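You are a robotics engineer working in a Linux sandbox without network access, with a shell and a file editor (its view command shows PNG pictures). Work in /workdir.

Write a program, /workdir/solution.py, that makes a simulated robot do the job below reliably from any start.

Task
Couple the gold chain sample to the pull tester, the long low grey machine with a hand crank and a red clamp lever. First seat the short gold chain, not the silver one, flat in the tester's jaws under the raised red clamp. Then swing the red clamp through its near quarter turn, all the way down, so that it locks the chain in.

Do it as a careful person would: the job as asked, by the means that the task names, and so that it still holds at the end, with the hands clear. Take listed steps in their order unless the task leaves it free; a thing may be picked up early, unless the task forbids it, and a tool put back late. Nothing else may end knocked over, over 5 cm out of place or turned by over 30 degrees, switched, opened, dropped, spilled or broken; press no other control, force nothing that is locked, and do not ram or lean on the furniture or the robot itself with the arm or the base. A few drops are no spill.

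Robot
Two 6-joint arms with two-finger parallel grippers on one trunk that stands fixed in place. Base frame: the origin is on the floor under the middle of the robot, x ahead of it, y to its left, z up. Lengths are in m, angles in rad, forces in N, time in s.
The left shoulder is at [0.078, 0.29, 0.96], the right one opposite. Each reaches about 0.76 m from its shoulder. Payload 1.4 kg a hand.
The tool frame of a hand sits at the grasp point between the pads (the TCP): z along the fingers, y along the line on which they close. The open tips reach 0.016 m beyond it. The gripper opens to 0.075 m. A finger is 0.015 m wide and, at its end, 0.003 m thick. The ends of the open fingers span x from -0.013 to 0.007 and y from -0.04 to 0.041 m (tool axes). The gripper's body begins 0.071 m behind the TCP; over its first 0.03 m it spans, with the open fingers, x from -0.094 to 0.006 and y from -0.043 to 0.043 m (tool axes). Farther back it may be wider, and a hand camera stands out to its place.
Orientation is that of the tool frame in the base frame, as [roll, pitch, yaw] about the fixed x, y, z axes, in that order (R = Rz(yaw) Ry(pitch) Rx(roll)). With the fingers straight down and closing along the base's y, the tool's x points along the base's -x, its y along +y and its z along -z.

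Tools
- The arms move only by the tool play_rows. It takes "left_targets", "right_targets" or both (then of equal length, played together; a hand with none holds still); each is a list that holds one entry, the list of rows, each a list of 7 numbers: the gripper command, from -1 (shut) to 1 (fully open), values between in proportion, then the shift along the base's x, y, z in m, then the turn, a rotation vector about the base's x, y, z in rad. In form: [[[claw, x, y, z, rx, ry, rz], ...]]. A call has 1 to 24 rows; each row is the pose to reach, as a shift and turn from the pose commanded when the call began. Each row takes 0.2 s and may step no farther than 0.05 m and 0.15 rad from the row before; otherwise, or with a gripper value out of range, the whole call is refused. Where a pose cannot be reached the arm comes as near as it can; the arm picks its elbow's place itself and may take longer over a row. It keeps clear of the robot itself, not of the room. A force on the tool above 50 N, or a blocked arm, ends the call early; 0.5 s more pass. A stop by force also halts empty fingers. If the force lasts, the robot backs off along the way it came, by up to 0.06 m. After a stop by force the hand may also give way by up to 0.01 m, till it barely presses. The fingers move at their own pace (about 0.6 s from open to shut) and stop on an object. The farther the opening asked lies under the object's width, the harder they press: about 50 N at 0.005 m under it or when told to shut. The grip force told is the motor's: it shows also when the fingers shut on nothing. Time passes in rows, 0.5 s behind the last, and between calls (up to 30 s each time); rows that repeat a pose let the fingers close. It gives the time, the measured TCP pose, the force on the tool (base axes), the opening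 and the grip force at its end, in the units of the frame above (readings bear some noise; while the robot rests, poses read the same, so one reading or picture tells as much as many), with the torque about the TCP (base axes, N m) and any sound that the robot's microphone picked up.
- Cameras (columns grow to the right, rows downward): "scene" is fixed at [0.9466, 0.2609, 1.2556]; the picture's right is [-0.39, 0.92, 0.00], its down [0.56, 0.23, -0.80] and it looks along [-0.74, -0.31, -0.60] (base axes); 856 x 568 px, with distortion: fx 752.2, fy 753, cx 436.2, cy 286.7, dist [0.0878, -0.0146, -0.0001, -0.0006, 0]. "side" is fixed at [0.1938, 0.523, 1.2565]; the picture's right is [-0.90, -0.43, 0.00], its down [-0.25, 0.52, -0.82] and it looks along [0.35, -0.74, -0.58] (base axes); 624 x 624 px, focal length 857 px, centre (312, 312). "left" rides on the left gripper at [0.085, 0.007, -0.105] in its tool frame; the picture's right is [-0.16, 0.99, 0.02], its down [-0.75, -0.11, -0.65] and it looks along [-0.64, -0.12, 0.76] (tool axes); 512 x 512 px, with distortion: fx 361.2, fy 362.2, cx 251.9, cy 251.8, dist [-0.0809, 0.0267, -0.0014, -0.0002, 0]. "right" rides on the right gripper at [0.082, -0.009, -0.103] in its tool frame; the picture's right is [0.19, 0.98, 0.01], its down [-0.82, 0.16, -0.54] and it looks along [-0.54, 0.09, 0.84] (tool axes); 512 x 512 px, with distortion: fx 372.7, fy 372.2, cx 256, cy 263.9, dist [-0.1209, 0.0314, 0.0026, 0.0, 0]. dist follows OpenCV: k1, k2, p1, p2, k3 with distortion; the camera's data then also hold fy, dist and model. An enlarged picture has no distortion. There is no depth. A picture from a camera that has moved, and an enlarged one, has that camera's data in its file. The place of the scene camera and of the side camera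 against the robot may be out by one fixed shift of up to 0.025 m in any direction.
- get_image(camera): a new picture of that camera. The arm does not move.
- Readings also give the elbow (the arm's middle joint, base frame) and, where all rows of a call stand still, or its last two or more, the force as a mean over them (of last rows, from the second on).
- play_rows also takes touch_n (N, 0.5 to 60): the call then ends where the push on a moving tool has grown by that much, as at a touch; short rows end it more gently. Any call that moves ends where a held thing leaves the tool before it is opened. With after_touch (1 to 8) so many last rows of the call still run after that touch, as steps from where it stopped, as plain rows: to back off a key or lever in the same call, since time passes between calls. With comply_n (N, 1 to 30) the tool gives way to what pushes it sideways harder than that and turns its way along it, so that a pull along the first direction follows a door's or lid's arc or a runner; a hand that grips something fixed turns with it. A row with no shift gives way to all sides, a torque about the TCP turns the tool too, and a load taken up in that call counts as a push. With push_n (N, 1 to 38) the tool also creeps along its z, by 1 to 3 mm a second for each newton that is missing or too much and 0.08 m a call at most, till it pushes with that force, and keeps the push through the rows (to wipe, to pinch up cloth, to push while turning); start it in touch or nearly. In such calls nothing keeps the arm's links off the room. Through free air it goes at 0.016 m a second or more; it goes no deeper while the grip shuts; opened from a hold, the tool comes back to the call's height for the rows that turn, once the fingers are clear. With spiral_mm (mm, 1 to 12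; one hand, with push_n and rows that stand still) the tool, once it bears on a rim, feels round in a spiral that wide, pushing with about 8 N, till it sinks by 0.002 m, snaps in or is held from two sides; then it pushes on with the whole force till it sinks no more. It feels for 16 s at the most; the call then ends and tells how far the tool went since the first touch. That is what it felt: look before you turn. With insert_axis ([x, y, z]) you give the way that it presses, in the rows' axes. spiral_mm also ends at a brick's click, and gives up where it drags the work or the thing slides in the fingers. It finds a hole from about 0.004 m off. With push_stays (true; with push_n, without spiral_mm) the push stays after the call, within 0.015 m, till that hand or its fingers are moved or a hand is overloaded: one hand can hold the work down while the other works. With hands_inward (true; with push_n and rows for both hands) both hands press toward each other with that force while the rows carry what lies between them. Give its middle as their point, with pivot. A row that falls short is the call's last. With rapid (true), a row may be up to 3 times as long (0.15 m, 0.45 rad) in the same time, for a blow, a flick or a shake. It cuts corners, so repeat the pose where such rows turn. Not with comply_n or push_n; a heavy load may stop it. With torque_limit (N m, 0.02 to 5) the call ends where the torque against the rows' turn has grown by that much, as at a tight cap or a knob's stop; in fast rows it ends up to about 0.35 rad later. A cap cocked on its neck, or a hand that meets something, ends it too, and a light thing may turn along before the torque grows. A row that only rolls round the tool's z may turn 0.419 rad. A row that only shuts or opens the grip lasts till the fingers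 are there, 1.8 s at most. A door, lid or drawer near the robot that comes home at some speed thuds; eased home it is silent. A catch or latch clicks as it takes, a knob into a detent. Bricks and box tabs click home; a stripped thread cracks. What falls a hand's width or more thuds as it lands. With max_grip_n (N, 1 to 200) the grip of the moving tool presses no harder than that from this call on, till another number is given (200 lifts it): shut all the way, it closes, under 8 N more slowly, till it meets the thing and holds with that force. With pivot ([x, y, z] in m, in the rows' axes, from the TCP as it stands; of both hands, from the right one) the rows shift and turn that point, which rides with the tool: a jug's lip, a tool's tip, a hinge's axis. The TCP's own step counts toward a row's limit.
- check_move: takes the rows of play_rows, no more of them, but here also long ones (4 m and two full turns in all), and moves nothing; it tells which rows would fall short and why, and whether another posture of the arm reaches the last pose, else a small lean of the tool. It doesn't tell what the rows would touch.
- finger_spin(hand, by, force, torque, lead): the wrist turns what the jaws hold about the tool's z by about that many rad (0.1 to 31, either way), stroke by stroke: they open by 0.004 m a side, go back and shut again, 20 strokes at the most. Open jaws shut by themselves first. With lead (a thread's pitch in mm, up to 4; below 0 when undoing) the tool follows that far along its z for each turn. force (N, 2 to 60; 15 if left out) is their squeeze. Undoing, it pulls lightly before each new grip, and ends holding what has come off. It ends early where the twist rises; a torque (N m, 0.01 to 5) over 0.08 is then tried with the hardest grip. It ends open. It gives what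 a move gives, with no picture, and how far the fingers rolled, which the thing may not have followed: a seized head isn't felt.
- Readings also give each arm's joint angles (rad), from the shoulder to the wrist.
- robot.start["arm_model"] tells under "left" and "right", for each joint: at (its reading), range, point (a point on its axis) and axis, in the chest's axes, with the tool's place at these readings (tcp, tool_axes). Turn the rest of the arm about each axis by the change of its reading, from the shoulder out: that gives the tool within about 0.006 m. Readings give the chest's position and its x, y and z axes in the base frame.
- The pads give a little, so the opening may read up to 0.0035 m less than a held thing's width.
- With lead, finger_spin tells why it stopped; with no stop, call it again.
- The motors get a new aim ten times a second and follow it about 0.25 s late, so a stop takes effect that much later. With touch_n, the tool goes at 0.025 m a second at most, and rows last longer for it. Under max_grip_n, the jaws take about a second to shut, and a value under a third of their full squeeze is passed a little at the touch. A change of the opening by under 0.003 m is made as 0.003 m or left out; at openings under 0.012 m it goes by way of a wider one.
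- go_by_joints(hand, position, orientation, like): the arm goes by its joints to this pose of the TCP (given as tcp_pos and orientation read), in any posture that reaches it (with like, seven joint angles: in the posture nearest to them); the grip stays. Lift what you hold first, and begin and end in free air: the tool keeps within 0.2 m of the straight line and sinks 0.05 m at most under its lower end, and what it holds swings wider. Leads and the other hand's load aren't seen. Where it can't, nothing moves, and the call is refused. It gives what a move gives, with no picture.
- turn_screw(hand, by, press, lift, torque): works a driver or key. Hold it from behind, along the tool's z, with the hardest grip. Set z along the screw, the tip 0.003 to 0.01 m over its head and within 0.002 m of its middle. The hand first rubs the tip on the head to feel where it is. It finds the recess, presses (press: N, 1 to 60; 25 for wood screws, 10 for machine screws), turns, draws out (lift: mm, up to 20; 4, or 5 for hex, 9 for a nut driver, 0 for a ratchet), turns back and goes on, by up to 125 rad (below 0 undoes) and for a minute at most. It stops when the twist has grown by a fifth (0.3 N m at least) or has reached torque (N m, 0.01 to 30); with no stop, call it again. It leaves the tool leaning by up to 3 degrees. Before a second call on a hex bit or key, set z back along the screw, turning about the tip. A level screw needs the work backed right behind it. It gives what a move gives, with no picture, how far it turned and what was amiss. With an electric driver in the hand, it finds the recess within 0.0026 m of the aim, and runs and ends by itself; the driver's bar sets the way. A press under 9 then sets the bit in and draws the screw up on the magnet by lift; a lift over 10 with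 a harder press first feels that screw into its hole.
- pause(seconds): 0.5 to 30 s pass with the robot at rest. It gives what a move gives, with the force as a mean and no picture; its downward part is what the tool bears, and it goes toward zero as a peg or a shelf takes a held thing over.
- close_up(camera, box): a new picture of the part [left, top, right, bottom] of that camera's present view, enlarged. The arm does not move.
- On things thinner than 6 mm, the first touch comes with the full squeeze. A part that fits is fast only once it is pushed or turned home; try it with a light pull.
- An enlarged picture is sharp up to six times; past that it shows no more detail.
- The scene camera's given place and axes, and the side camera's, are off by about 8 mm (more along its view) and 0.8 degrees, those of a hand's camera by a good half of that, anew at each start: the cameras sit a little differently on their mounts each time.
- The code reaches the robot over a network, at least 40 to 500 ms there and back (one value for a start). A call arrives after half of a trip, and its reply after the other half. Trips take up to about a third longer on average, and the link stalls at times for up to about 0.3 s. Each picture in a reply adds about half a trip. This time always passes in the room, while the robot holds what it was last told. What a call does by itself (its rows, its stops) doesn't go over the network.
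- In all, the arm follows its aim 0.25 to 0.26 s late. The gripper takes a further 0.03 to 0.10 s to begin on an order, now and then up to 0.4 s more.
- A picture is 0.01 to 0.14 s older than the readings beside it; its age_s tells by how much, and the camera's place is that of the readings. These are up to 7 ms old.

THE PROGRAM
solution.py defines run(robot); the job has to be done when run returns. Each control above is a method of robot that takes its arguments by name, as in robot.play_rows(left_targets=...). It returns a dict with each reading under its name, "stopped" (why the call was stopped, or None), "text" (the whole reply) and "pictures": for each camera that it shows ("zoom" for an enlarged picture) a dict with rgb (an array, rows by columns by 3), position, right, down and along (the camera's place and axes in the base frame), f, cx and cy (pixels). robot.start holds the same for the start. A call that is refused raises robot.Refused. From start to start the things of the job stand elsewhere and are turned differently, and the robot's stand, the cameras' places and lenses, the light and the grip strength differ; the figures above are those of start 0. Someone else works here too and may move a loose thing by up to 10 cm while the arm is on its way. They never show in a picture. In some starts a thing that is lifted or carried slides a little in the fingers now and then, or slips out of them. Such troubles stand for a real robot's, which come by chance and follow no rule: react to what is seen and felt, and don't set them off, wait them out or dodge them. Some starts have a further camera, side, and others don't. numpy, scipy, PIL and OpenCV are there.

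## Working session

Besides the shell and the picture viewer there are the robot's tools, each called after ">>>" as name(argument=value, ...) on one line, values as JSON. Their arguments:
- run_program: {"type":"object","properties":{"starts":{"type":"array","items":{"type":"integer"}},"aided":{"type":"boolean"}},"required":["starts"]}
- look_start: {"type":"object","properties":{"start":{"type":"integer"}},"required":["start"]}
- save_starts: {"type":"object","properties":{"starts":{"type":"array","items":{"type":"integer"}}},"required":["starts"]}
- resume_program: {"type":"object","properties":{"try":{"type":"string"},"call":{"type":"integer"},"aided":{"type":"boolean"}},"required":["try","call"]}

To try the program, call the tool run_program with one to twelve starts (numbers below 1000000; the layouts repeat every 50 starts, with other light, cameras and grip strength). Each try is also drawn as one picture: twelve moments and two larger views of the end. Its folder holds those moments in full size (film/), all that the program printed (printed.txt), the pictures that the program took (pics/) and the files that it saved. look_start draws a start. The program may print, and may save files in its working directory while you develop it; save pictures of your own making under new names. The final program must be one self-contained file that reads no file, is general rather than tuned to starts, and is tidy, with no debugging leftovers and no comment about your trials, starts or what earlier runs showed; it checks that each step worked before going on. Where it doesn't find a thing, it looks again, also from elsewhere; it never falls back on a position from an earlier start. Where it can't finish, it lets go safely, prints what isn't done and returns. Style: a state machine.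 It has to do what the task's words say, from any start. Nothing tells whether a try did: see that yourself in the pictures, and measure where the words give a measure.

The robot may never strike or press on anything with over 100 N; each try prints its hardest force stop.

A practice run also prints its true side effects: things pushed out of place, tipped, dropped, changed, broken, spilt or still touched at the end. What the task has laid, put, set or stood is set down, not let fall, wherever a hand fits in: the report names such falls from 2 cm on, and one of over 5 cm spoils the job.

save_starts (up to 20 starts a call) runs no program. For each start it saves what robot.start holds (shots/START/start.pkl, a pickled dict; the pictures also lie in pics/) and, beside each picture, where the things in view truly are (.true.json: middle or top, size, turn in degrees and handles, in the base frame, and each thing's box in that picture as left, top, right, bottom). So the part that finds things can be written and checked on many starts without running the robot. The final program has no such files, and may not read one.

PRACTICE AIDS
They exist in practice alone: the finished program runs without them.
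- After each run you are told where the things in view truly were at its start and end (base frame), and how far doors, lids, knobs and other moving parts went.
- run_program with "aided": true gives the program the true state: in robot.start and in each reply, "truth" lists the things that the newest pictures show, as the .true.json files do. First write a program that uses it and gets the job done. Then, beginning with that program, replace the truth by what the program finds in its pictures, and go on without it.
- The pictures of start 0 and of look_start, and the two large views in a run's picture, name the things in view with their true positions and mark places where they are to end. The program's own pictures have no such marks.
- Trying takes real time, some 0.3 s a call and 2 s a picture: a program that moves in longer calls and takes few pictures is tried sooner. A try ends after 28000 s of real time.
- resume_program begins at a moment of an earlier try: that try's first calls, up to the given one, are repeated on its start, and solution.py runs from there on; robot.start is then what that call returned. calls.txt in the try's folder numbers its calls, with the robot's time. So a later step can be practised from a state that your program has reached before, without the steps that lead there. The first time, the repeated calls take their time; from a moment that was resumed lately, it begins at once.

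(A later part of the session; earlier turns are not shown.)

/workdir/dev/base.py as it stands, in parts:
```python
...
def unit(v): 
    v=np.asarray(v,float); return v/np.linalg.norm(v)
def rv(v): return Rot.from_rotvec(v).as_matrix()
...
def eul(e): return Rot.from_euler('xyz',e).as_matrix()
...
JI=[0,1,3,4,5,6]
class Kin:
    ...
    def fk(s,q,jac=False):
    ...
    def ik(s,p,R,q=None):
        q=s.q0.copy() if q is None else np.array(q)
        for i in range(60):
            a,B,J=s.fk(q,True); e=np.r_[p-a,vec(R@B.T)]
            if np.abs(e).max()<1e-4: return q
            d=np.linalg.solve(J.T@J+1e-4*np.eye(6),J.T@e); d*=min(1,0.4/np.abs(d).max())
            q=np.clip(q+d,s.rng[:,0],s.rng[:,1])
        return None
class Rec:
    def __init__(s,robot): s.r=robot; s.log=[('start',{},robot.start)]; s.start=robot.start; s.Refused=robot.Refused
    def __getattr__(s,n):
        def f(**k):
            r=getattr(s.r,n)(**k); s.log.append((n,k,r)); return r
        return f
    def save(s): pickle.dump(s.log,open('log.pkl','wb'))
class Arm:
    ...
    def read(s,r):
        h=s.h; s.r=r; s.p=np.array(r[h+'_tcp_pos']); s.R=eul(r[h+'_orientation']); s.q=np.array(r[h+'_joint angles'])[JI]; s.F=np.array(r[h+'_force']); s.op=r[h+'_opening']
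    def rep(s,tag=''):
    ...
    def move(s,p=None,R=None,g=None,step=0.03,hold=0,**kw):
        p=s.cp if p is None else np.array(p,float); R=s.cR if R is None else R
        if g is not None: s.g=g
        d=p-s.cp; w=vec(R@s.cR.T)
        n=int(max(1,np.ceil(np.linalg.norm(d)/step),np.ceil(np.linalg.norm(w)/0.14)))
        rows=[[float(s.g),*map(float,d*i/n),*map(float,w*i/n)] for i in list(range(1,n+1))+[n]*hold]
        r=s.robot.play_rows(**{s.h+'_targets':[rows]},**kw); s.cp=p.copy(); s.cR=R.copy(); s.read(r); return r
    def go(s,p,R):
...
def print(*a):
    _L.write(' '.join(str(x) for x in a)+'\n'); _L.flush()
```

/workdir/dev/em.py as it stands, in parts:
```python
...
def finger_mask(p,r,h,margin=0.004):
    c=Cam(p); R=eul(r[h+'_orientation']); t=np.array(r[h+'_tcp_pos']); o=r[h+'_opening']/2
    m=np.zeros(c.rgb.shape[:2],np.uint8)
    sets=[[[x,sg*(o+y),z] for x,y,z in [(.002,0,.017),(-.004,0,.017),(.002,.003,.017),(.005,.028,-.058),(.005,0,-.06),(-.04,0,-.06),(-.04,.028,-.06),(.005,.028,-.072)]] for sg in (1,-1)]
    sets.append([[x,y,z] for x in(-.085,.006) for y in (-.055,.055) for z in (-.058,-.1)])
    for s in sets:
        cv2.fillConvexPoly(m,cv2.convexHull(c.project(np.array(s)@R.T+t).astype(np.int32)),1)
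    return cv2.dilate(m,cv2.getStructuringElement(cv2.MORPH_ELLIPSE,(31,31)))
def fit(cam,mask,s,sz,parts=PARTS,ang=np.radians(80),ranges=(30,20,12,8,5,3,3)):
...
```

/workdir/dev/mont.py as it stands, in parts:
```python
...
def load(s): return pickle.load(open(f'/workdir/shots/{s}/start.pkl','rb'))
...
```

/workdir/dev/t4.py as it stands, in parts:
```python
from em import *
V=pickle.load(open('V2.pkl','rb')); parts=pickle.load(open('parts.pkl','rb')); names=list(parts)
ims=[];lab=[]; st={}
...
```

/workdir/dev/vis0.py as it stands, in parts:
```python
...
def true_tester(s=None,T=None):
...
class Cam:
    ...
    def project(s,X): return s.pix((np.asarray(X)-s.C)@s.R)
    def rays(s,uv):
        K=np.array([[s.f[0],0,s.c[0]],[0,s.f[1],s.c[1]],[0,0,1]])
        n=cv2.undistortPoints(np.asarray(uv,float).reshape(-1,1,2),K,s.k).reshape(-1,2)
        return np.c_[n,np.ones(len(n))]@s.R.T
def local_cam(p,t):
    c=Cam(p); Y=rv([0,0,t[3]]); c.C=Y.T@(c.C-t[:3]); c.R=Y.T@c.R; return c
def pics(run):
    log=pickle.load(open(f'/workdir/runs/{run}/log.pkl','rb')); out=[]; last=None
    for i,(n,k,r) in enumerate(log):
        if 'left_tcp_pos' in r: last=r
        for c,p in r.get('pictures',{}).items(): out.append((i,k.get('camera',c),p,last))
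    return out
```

View /workdir/dev/a.png

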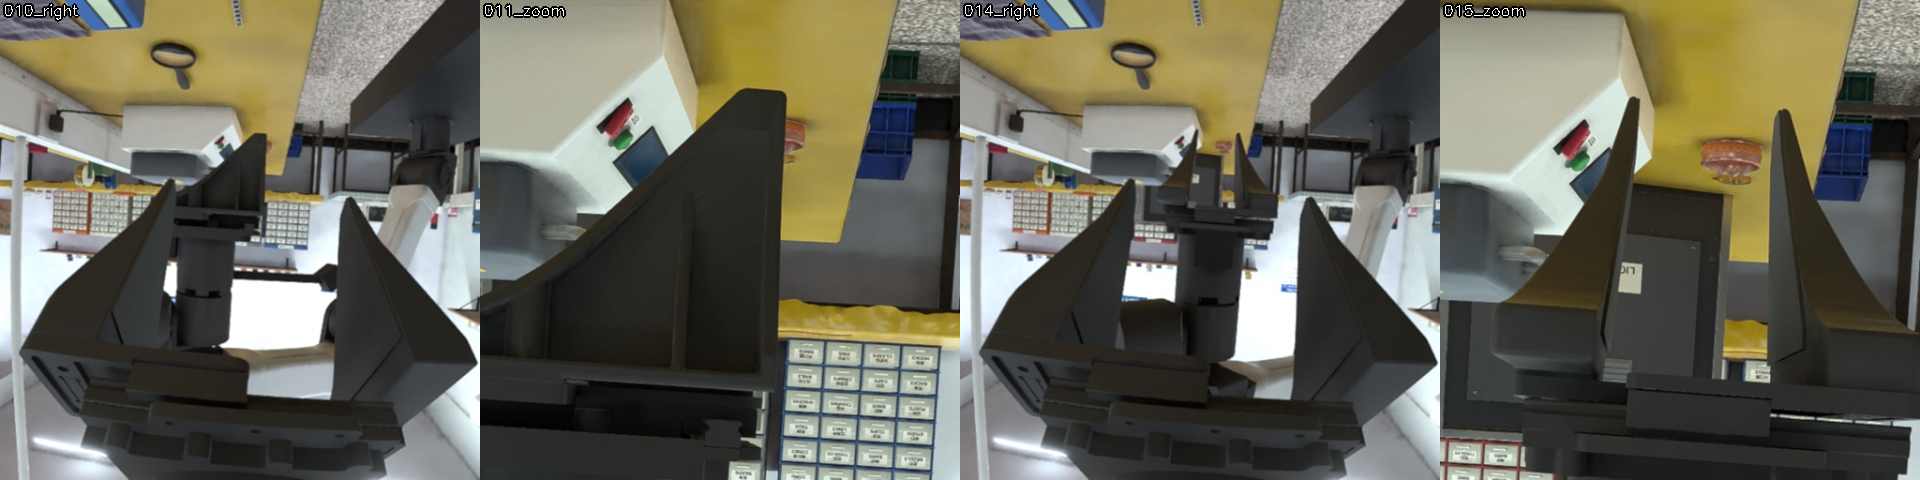

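```bash
cd /workdir; cut -c1-400 runs/006_start11/dbg.txt | sed -e 's/fk \[[^]]*\]//' | sed -n 3,5p;  cut -c1-150 runs/006_start27/dbg.txt | sed -e 's/fk \[[^]]*\]//' | sed -n 6,31p | grep -v -e ^time -e ^left -e ^stopped; python - <<'E'
import pickle
for run in ('006_start11','006_start27','006_start8'):
  log=pickle.load(open(f'/workdir/runs/{run}/log.pkl','rb'))
  for i,(n,k,r) in enumerate(log[1:]):
    ex=[l for l in r['text'].split('\n') if not l.startswith(('left_','right_','chest','time','taken')) and 'joints allow' not in l]
    if ex: print(run,i,n,[a for a in k if 'targets' not in a],ex)
E
```

```text
peer right t 13.0 p [ 0.3579 -0.103   1.049 ] p-cmd [-2.1 -3.  -1. ] rot [-0.6  0.5 -0.8]  F [-3.  -1.  -2.3] op 0.075 {}
g left t 28.9 p [0.398  0.0617 0.7799] p-cmd [-4.8 11.4  3.9] rot [-0.6 -0.4 -0.3]  F [-5.2  3.6  1.1] op 0.075 {}
g left t 30.7 p [0.3981 0.0615 0.7799] p-cmd [-4.7 11.2  3.9] rot [-0.7 -0.5 -0. ]  F [-4.8  2.8  1. ] op 0.045 {}
g left t 18.7 p [0.3679 0.1317 0.7283] p-cmd [ 1.1 -0.2  3.3] rot [-0.3 -0.2 -0.1]  F [-2.2  1.3  1.7] op 0.0 {}
pre left t 20.6 p [0.3659 0.1329 0.7131] p-cmd [-0.9  1.   3.1] rot [ 0.   0.3 -0.1]  F [-1.8  2.   1.6] op 0.0189 {}
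touch left t 23.3 p [0.366  0.1323 0.6824] p-cmd [-0.8  0.4 27.4] rot [ 0.1  0.4 -0.1]  F [-0.4  0.3  0.9] op 0.0189 {'stopped': "s
hold left t 25.5 p [0.3661 0.1323 0.6824] p-cmd [0.1 0.  0. ] rot [ 0.1  0.4 -0.1]  F [-0.2  0.3  1.3] op 0.0189 {}
up left t 27.0 p [0.3659 0.1325 0.6827] p-cmd [-0.1  0.2 -3.7] rot [ 0.1  0.5 -0.1]  F [ 0.2 -0.6 -0.7] op 0.0189 {}
up left t 28.4 p [0.3658 0.1328 0.6849] p-cmd [-0.2  0.5 -5.5] rot [ 0.1  0.6 -0.1]  F [ 4.4 -0.8 -3.3] op 0.0189 {}
up left t 29.9 p [0.3665 0.1327 0.6892] p-cmd [ 0.5  0.4 -5.2] rot [ 0.1  0.5 -0.1]  F [ 1.5 -0.3 -2.1] op 0.0189 {}
up left t 31.4 p [0.366  0.1326 0.6935] p-cmd [ 0.   0.3 -4.9] rot [ 0.1  0.5 -0.1]  F [ 3.2  0.  -2.3] op 0.0189 {}
down left t 32.8 p [0.3661 0.1324 0.6933] p-cmd [ 0.1  0.1 -2.1] rot [ 0.1  0.5 -0.1]  F [ 1.1 -0.3 -0.9] op 0.0189 {}
down left t 34.3 p [0.3667 0.132  0.693 ] p-cmd [ 0.7 -0.3  0.6] rot [ 0.   0.3 -0.1]  F [ 0.4 -0.3  0.4] op 0.0189 {}
down left t 35.8 p [0.3684 0.1311 0.6925] p-cmd [ 2.4 -1.2  3.1] rot [-0.2 -0.1 -0.2]  F [0.1 0.8 1.4] op 0.0189 {}
down left t 37.3 p [0.3679 0.1312 0.6899] p-cmd [ 1.9 -1.1  3.5] rot [-0.2 -0.1 -0.2]  F [-1.3  0.7  1.8] op 0.0189 {}
down left t 38.7 p [0.3665 0.1325 0.6858] p-cmd [0.5 0.2 2.4] rot [-0.   0.2 -0.1]  F [-1.1  1.   2.1] op 0.0189 {}
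down left t 40.2 p [0.3664 0.1323 0.6834] p-cmd [0.4 0.  3. ] rot [-0.1  0.2 -0.1]  F [-2.7  0.7  1.7] op 0.0189 {}
down left t 41.7 p [0.3668 0.1321 0.6818] p-cmd [ 0.8 -0.2  4.4] rot [-0.1  0.2 -0.1]  F [-3.4  2.7  5.1] op 0.0189 {}
down left t 43.2 p [0.3668 0.132  0.6816] p-cmd [ 0.8 -0.3  7.2] rot [-0.1  0.2 -0.1]  F [-3.7  1.9  4. ] op 0.0189 {}
up left t 45.5 p [0.3656 0.1329 0.7102] p-cmd [-0.4  0.6 -4.2] rot [ 0.2  0.3 -0.1]  F [ 3.  -0.3 -2.5] op 0.0189 {}
down left t 47.0 p [0.3682 0.131  0.6983] p-cmd [ 2.2 -1.3  3.9] rot [-0.2 -0.5 -0.1]  F [-0.2  0.5  2. ] op 0.0189 {}
push left t 50.4 p [0.3653 0.1322 0.6813] p-cmd [ -0.7  -0.1 -13.1] rot [ 0.1  0.2 -0.1]  F [-4.1  1.4  7.8] op 0.0189 {}
hold left t 52.1 p [0.3653 0.1322 0.6813] p-cmd [ -0.7  -0.1 -13.1] rot [ 0.1  0.2 -0.1]  F [-4.2  3.   7.6] op 0.0189 {}
up left t 54.2 p [0.3604 0.1345 0.7633] p-cmd [ -5.6   2.2 -31.1] rot [ 0.3  0.9 -0.1]  F [-0.4  0.5 -1.8] op 0.0189 {}
go left t 55.7 p [0.2718 0.3608 0.9576] p-cmd [ 1.8  0.8 -1.4] rot [ 0.4 -0.2  0.1]  F [ 3.9 -0.5  1.7] op 0.0189 {}
006_start11 4 play_rows [] ['left hand out of reach, approached as far as the arm can: row 10 (row 10: joint 4 at its end (1 is at the shoulder); short by 0.011 m and 0.0 rad)']
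006_start11 8 close_up ['camera', 'box'] ['3.57 times; it has an f, cx and cy of its own']
006_start11 11 close_up ['camera', 'box'] ['3.56 times; it has an f, cx and cy of its own']
006_start11 23 play_rows ['touch_n'] ["stopped in row 3 (left hand): the force on the tool changed by as much as was asked; the commanded pose now lies on the row's line, as far along as the tool got"]
006_start11 54 play_rows ['touch_n'] ["stopped in row 10 (right hand): the force on the tool changed by as much as was asked; the commanded pose now lies on the row's line, as far along as the tool got"]
006_start27 13 play_rows ['touch_n'] ["stopped in row 9 (left hand): the force on the tool changed by as much as was asked; the commanded pose now lies on the row's line, as far along as the tool got"]
006_start27 44 play_rows ['touch_n'] ["stopped in row 2 (right hand): the force on the tool changed by as much as was asked; the commanded pose now lies on the row's line, as far along as the tool got"]
006_start8 13 play_rows ['touch_n'] ["stopped in row 9 (left hand): the force on the tool changed by as much as was asked; the commanded pose now lies on the row's line, as far along as the tool got"]
006_start8 44 play_rows ['touch_n'] ["stopped in row 7 (right hand): the force on the tool changed by as much as was asked; the commanded pose now lies on the row's line, as far along as the tool got"]
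```

```bash
cd /workdir/dev; export OMP_NUM_THREADS=1; cat > t6.py <<'E'
from em import *
from scipy.optimize import least_squares
exec(open('base.py').read().split('class Rec')[0].replace('def rv','def rv_'))
parts=pickle.load(open('parts.pkl','rb'))
def tool_cam(p,r,h):
    c=Cam(p); R=eul(r[h+'_orientation']); c.C=R.T@(c.C-r[h+'_tcp_pos']); c.R=R.T@c.R; return c
def tips(c,o):
    rgb=cv2.GaussianBlur(c.rgb.astype(np.float32),(0,0),.6); ch=rgb[...,0]+rgb[...,1]-rgb[...,2]; out=[]; con=[]
    for sg in(-1,1):
        u=c.project([-.002,sg*(o+.0015),.016]); dirn=u-c.project([-.006,sg*(o+.007),-.01]); dirn/=np.linalg.norm(dirn)
        x,y=u.astype(int); K=4
        w=cv2.resize(ch,None,fx=K,fy=K,interpolation=cv2.INTER_CUBIC); ww=ch[y-25:y+45,x-40:x+40]
        m=(w<(np.percentile(ww,80)+np.percentile(ww,8))/2).astype(np.uint8)
        cs=max(cv2.findContours(m,cv2.RETR_EXTERNAL,1)[0],key=len)[:,0]; q=(cs+.5)/K-.5
        mid=c.project([[0,0,.016],[0,0,-.05]]); D=c.rays(q); P=c.C+D*((0.0-c.C[0])/D[:,0])[:,None]
        q=q[(sg*P[:,1]>0)]
        qq=q[np.linalg.norm(q-u,axis=1)<35]
        pr=qq@dirn; tip=qq[pr>pr.max()-1.5].mean(0); tip+=dirn*(pr.max()-tip@dirn); out.append(tip); con.append(q)
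    return np.array(out),con
res=[]
for run,s in (('006_start11',11),('006_start27',27),('006_start8',8)):
    pp=pics(run)[8 if s==11 else 4:]; t=true_tester(s)
    for h in('left','right'):
        v=[x for x in pp if x[1]==h]; cs=[tool_cam(x[2],x[3],h) for x in v[:3]]; os_=[x[3][h+'_opening']/2 for x in v[:3]]
        T=[tips(c,o) for c,o in zip(cs,os_)]
        def f(x): return np.concatenate([(c.project(x[:3]+np.array([[0,-o-x[3],0],[0,o+x[3],0]])@rv([0,0,0]+c.R[:,2]*x[4]).T)-tt[0]).ravel() for c,o,tt in zip(cs,os_,T)])
        so=least_squares(f,[0,0,.016,.0015,0],x_scale=.001)
        i,_,p,r=v[-1]; c=local_cam(p,t); C0,R0=c.C.copy(),c.R.copy(); E,a,b=fit(c,finger_mask(p,r,h),t[4],t[5],parts,ranges=(40,30,20,12,8,5,3,3))
        tc=tool_cam(p,r,h); tipw=c.C+c.R@tc.R.T@(so.x[:3]-tc.C)
        print(s,h,(so.x*1e3).round(1),so.fun.std().round(2),a,b,'tip above table',round((tipw[2]+.0486*t[5])*1e3,1),'read',round((r[h+'_tcp_pos'][2]-.016-t[2]+.0486*t[5])*1e3,1),r[h+'_force'])
        res.append((cs,os_,T,so.x,h))
pickle.dump(res,open('tips.pkl','wb'))
# stiffness
for run in ('006_start27','006_start8'):
  log=pickle.load(open(f'/workdir/runs/{run}/log.pkl','rb')); st=log[0][2]
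  for h in ('left','right'):
    k=Kin(st,h); cp=np.array(st[h+'_tcp_pos']); cR=eul(st[h+'_orientation']); A=[];B=[]
    for n,kw,r in log[1:]:
        if h+'_targets' not in kw: continue
        if 'push_n' in kw: break
        row=np.array(kw[h+'_targets'][0][-1]); d=row[1:4]
        if r['stopped']: u=unit(d); d=u*((np.array(r[h+'_tcp_pos'])-cp)@u)
        cp=cp+d; cR=rv(row[4:])@cR; q=np.array(r[h+'_joint angles'])[JI]; qc=k.ik(cp,cR,q)
        J=k.fk(q,True)[2]; A.append(q-qc); B.append(J.T@np.r_[r[h+'_force'],r[h+'_wrist_torque']])
    A=np.array(A);B=np.array(B)
    print(run,h,'kp',[np.polyfit(A[:,j],B[:,j],1)[0].round(0).item() for j in range(6)],'cor',[np.corrcoef(A[:,j],B[:,j])[0,1].round(2).item() for j in range(6)],'\n  dq',np.degrees(A.min(0)).round(2),np.degrees(A.max(0)).round(2))
E
python t6.py
```

```text
11 left [10.3  1.2 12.9  1.2 -0.4] 0.21 49 55 tip above table 25.7 read 26.7 [-0.9, 1.0, 1.4]
11 right [ 4.8  5.6 17.6  1.2 -0.8] 0.49 12 14 tip above table -2.7 read -1.0 [-2.8, -0.9, 4.0]
27 left [ 5.6  1.8 12.   1.1  0.2] 0.26 5 7 tip above table -3.4 read 0.5 [-3.7, 1.9, 4.0]Traceback (most recent call last):
  File "/workdir/dev/t6.py", line 25, in <module>
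    T=[tips(c,o) for c,o in zip(cs,os_)]
       ~~~~^^^^^
  File "/workdir/dev/t6.py", line 18, in tips
    pr=qq@dirn; tip=qq[pr>pr.max()-1.5].mean(0); tip+=dirn*(pr.max()-tip@dirn); out.append(tip); con.append(q)
                          ~~~~~~^^
    return umr_maximum(a, axis, None, out, keepdims, initial, where)
ValueError: zero-size array to reduction operation maximum which has no identity
```

```bash
cd /workdir/dev; export OMP_NUM_THREADS=1; sed -i 's/cs=max(cv2.findContours(m,cv2.RETR_EXTERNAL,1)\[0\],key=len)\[:,0\]/cs=np.concatenate([k[:,0] for k in cv2.findContours(m,cv2.RETR_LIST,1)[0] if len(k)>1500])/' t6.py; python t6.py
```

```text
11 left [10.3  1.2 12.9  1.2 -0.4] 0.21 49 55 tip above table 25.7 read 26.7 [-0.9, 1.0, 1.4]
11 right [ 4.8  5.6 17.6  1.2 -0.8] 0.49 12 14 tip above table -2.7 read -1.0 [-2.8, -0.9, 4.0]
27 left [ 5.6  1.8 12.   1.1  0.2] 0.26 5 7 tip above table -3.4 read 0.5 [-3.7, 1.9, 4.0]
27 right [ 4.  -1.6 18.4  1.   7.3] 0.39 22 22 tip above table 23.9 read 27.2 [-2.6, -1.2, 2.0]
8 left [ 7.4 -0.4 17.5  1.1 -5.9] 0.29 10 11 tip above table 4.0 read 0.2 [-3.7, 3.1, 4.7]
8 right [ 1.1  2.8 18.3  1.2 -1.1] 0.24 22 26 tip above table 7.9 read 7.7 [-2.6, -0.2, 1.8]
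006_start27 left kp [60.0, 3.0, 90.0, 60.0, -7.0, 14.0] cor [0.24, 0.13, 0.64, 0.63, -0.1, 0.47] 
  dq [-0.09 -1.14 -0.66 -0.48 -0.22 -0.52] [0.07 1.16 0.63 1.17 0.13 0.17]
006_start27 right kp [30.0, 19.0, -51.0, 29.0, -4.0, 15.0] cor [0.26, 0.55, -0.3, 0.5, -0.1, 0.25] 
  dq [-0.22 -0.73 -1.13  0.05 -0.02 -0.03] [ 0.29  1.23 -0.07  2.05  0.7   0.3 ]
006_start8 left kp [-73.0, -1.0, 137.0, 108.0, -23.0, 15.0] cor [-0.56, -0.03, 0.85, 0.74, -0.7, 0.39] 
  dq [-0.43 -1.21 -0.32 -0.42 -0.39 -0.53] [-0.05  1.08  0.56  0.74  0.3  -0.07]
006_start8 right kp [8.0, 12.0, -0.0, 55.0, -5.0, 13.0] cor [0.09, 0.39, -0.0, 0.65, -0.05, 0.44] 
  dq [-0.67 -0.9  -0.97 -0.   -0.22 -0.52] [-0.01  0.79  0.01  1.58  0.18 -0.04]
```

```bash
cd /workdir/dev; cat > t7.py <<'E'
from em import *
res=pickle.load(open('tips.pkl','rb'))
Z=np.array([15,13,10,5,0,-5,-10,-15,-20,-30,-40,-50,-55])
O=[];I=[]
for cs,os_,T,x,h in res:
  for k in (0,1,2):
    c=cs[k]; o=os_[k]; C=c.C-(x[:3]-[.0055,0,.016])
    for sg,q in zip((-1,1),T[k][1]):
        D=c.rays(q); P=(C+D*((0.006-C[0])/D[:,0])[:,None])*1e3; y=sg*P[:,1]-o*1e3
        m=(y>0.8)&(y<32); O.append([k]+[np.median(y[m&(abs(P[:,2]-z)<.5)]) for z in Z])
        Q=(C+D*((sg*o-C[1])/D[:,1])[:,None])*1e3; m=(y<0.3)&(Q[:,0]>-100)&(Q[:,0]<10)
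        if k<2: I.append([k]+[np.median(Q[m&(abs(Q[:,2]-z)<.5),0]) for z in Z])
O=np.array(O);I=np.array(I); print(Z)
for k in range(3): print('outer',k,np.nanmedian(O[O[:,0]==k,1:],0).round(1),np.nanstd(O[O[:,0]==k,1:],0).round(1))
for k in range(2): print('inner',k,np.nanmedian(I[I[:,0]==k,1:],0).round(1),np.nanstd(I[I[:,0]==k,1:],0).round(1))
E
python -W ignore t7.py
```

```text
[ 15  13  10   5   0  -5 -10 -15 -20 -30 -40 -50 -55]
outer 0 [ 2.2  3.4  3.9  4.8  5.7  6.6  7.5  9.2 11.3 15.8 19.5 23.6 24. ] [0.4 0.1 0.1 0.1 0.1 0.1 0.2 0.2 0.3 4.2 1.2 5.3 5.5]
outer 1 [ 2.1  3.4  3.9  4.8  5.8  6.6  7.5  9.1 11.2 15.6 19.6 24.8 24.2] [0.4 0.2 0.2 0.2 0.2 0.2 0.2 0.3 0.3 2.7 4.6 1.5 1.6]
outer 2 [ 2.   3.2  3.8  4.6  5.5  6.4  7.3  8.9 10.9 15.2 22.7 23.7 23.9] [0.3 0.2 0.2 0.2 0.2 0.2 0.2 2.2 3.  1.9 4.2 3.3 1.1]
inner 0 [ -0.4  -6.1  -8.7 -13.2 -17.9 -20.9 -23.3 -26.8 -30.3 -35.7 -90.7 -84.7 -69.8] [23.   0.8  0.7  0.6  0.6  0.8  0.1  0.2  0.2  0.5 23.  11.6 14.5]
inner 1 [-34.7  -1.6  -6.4 -11.6 -16.7 -18.1 -18.3 -24.4 -26.7 -31.  -95.3 -81.5 -65.9] [16.3  4.   2.2  2.3  2.4  3.1  3.3  0.   0.   0.  28.2 10.1 12.6]
```

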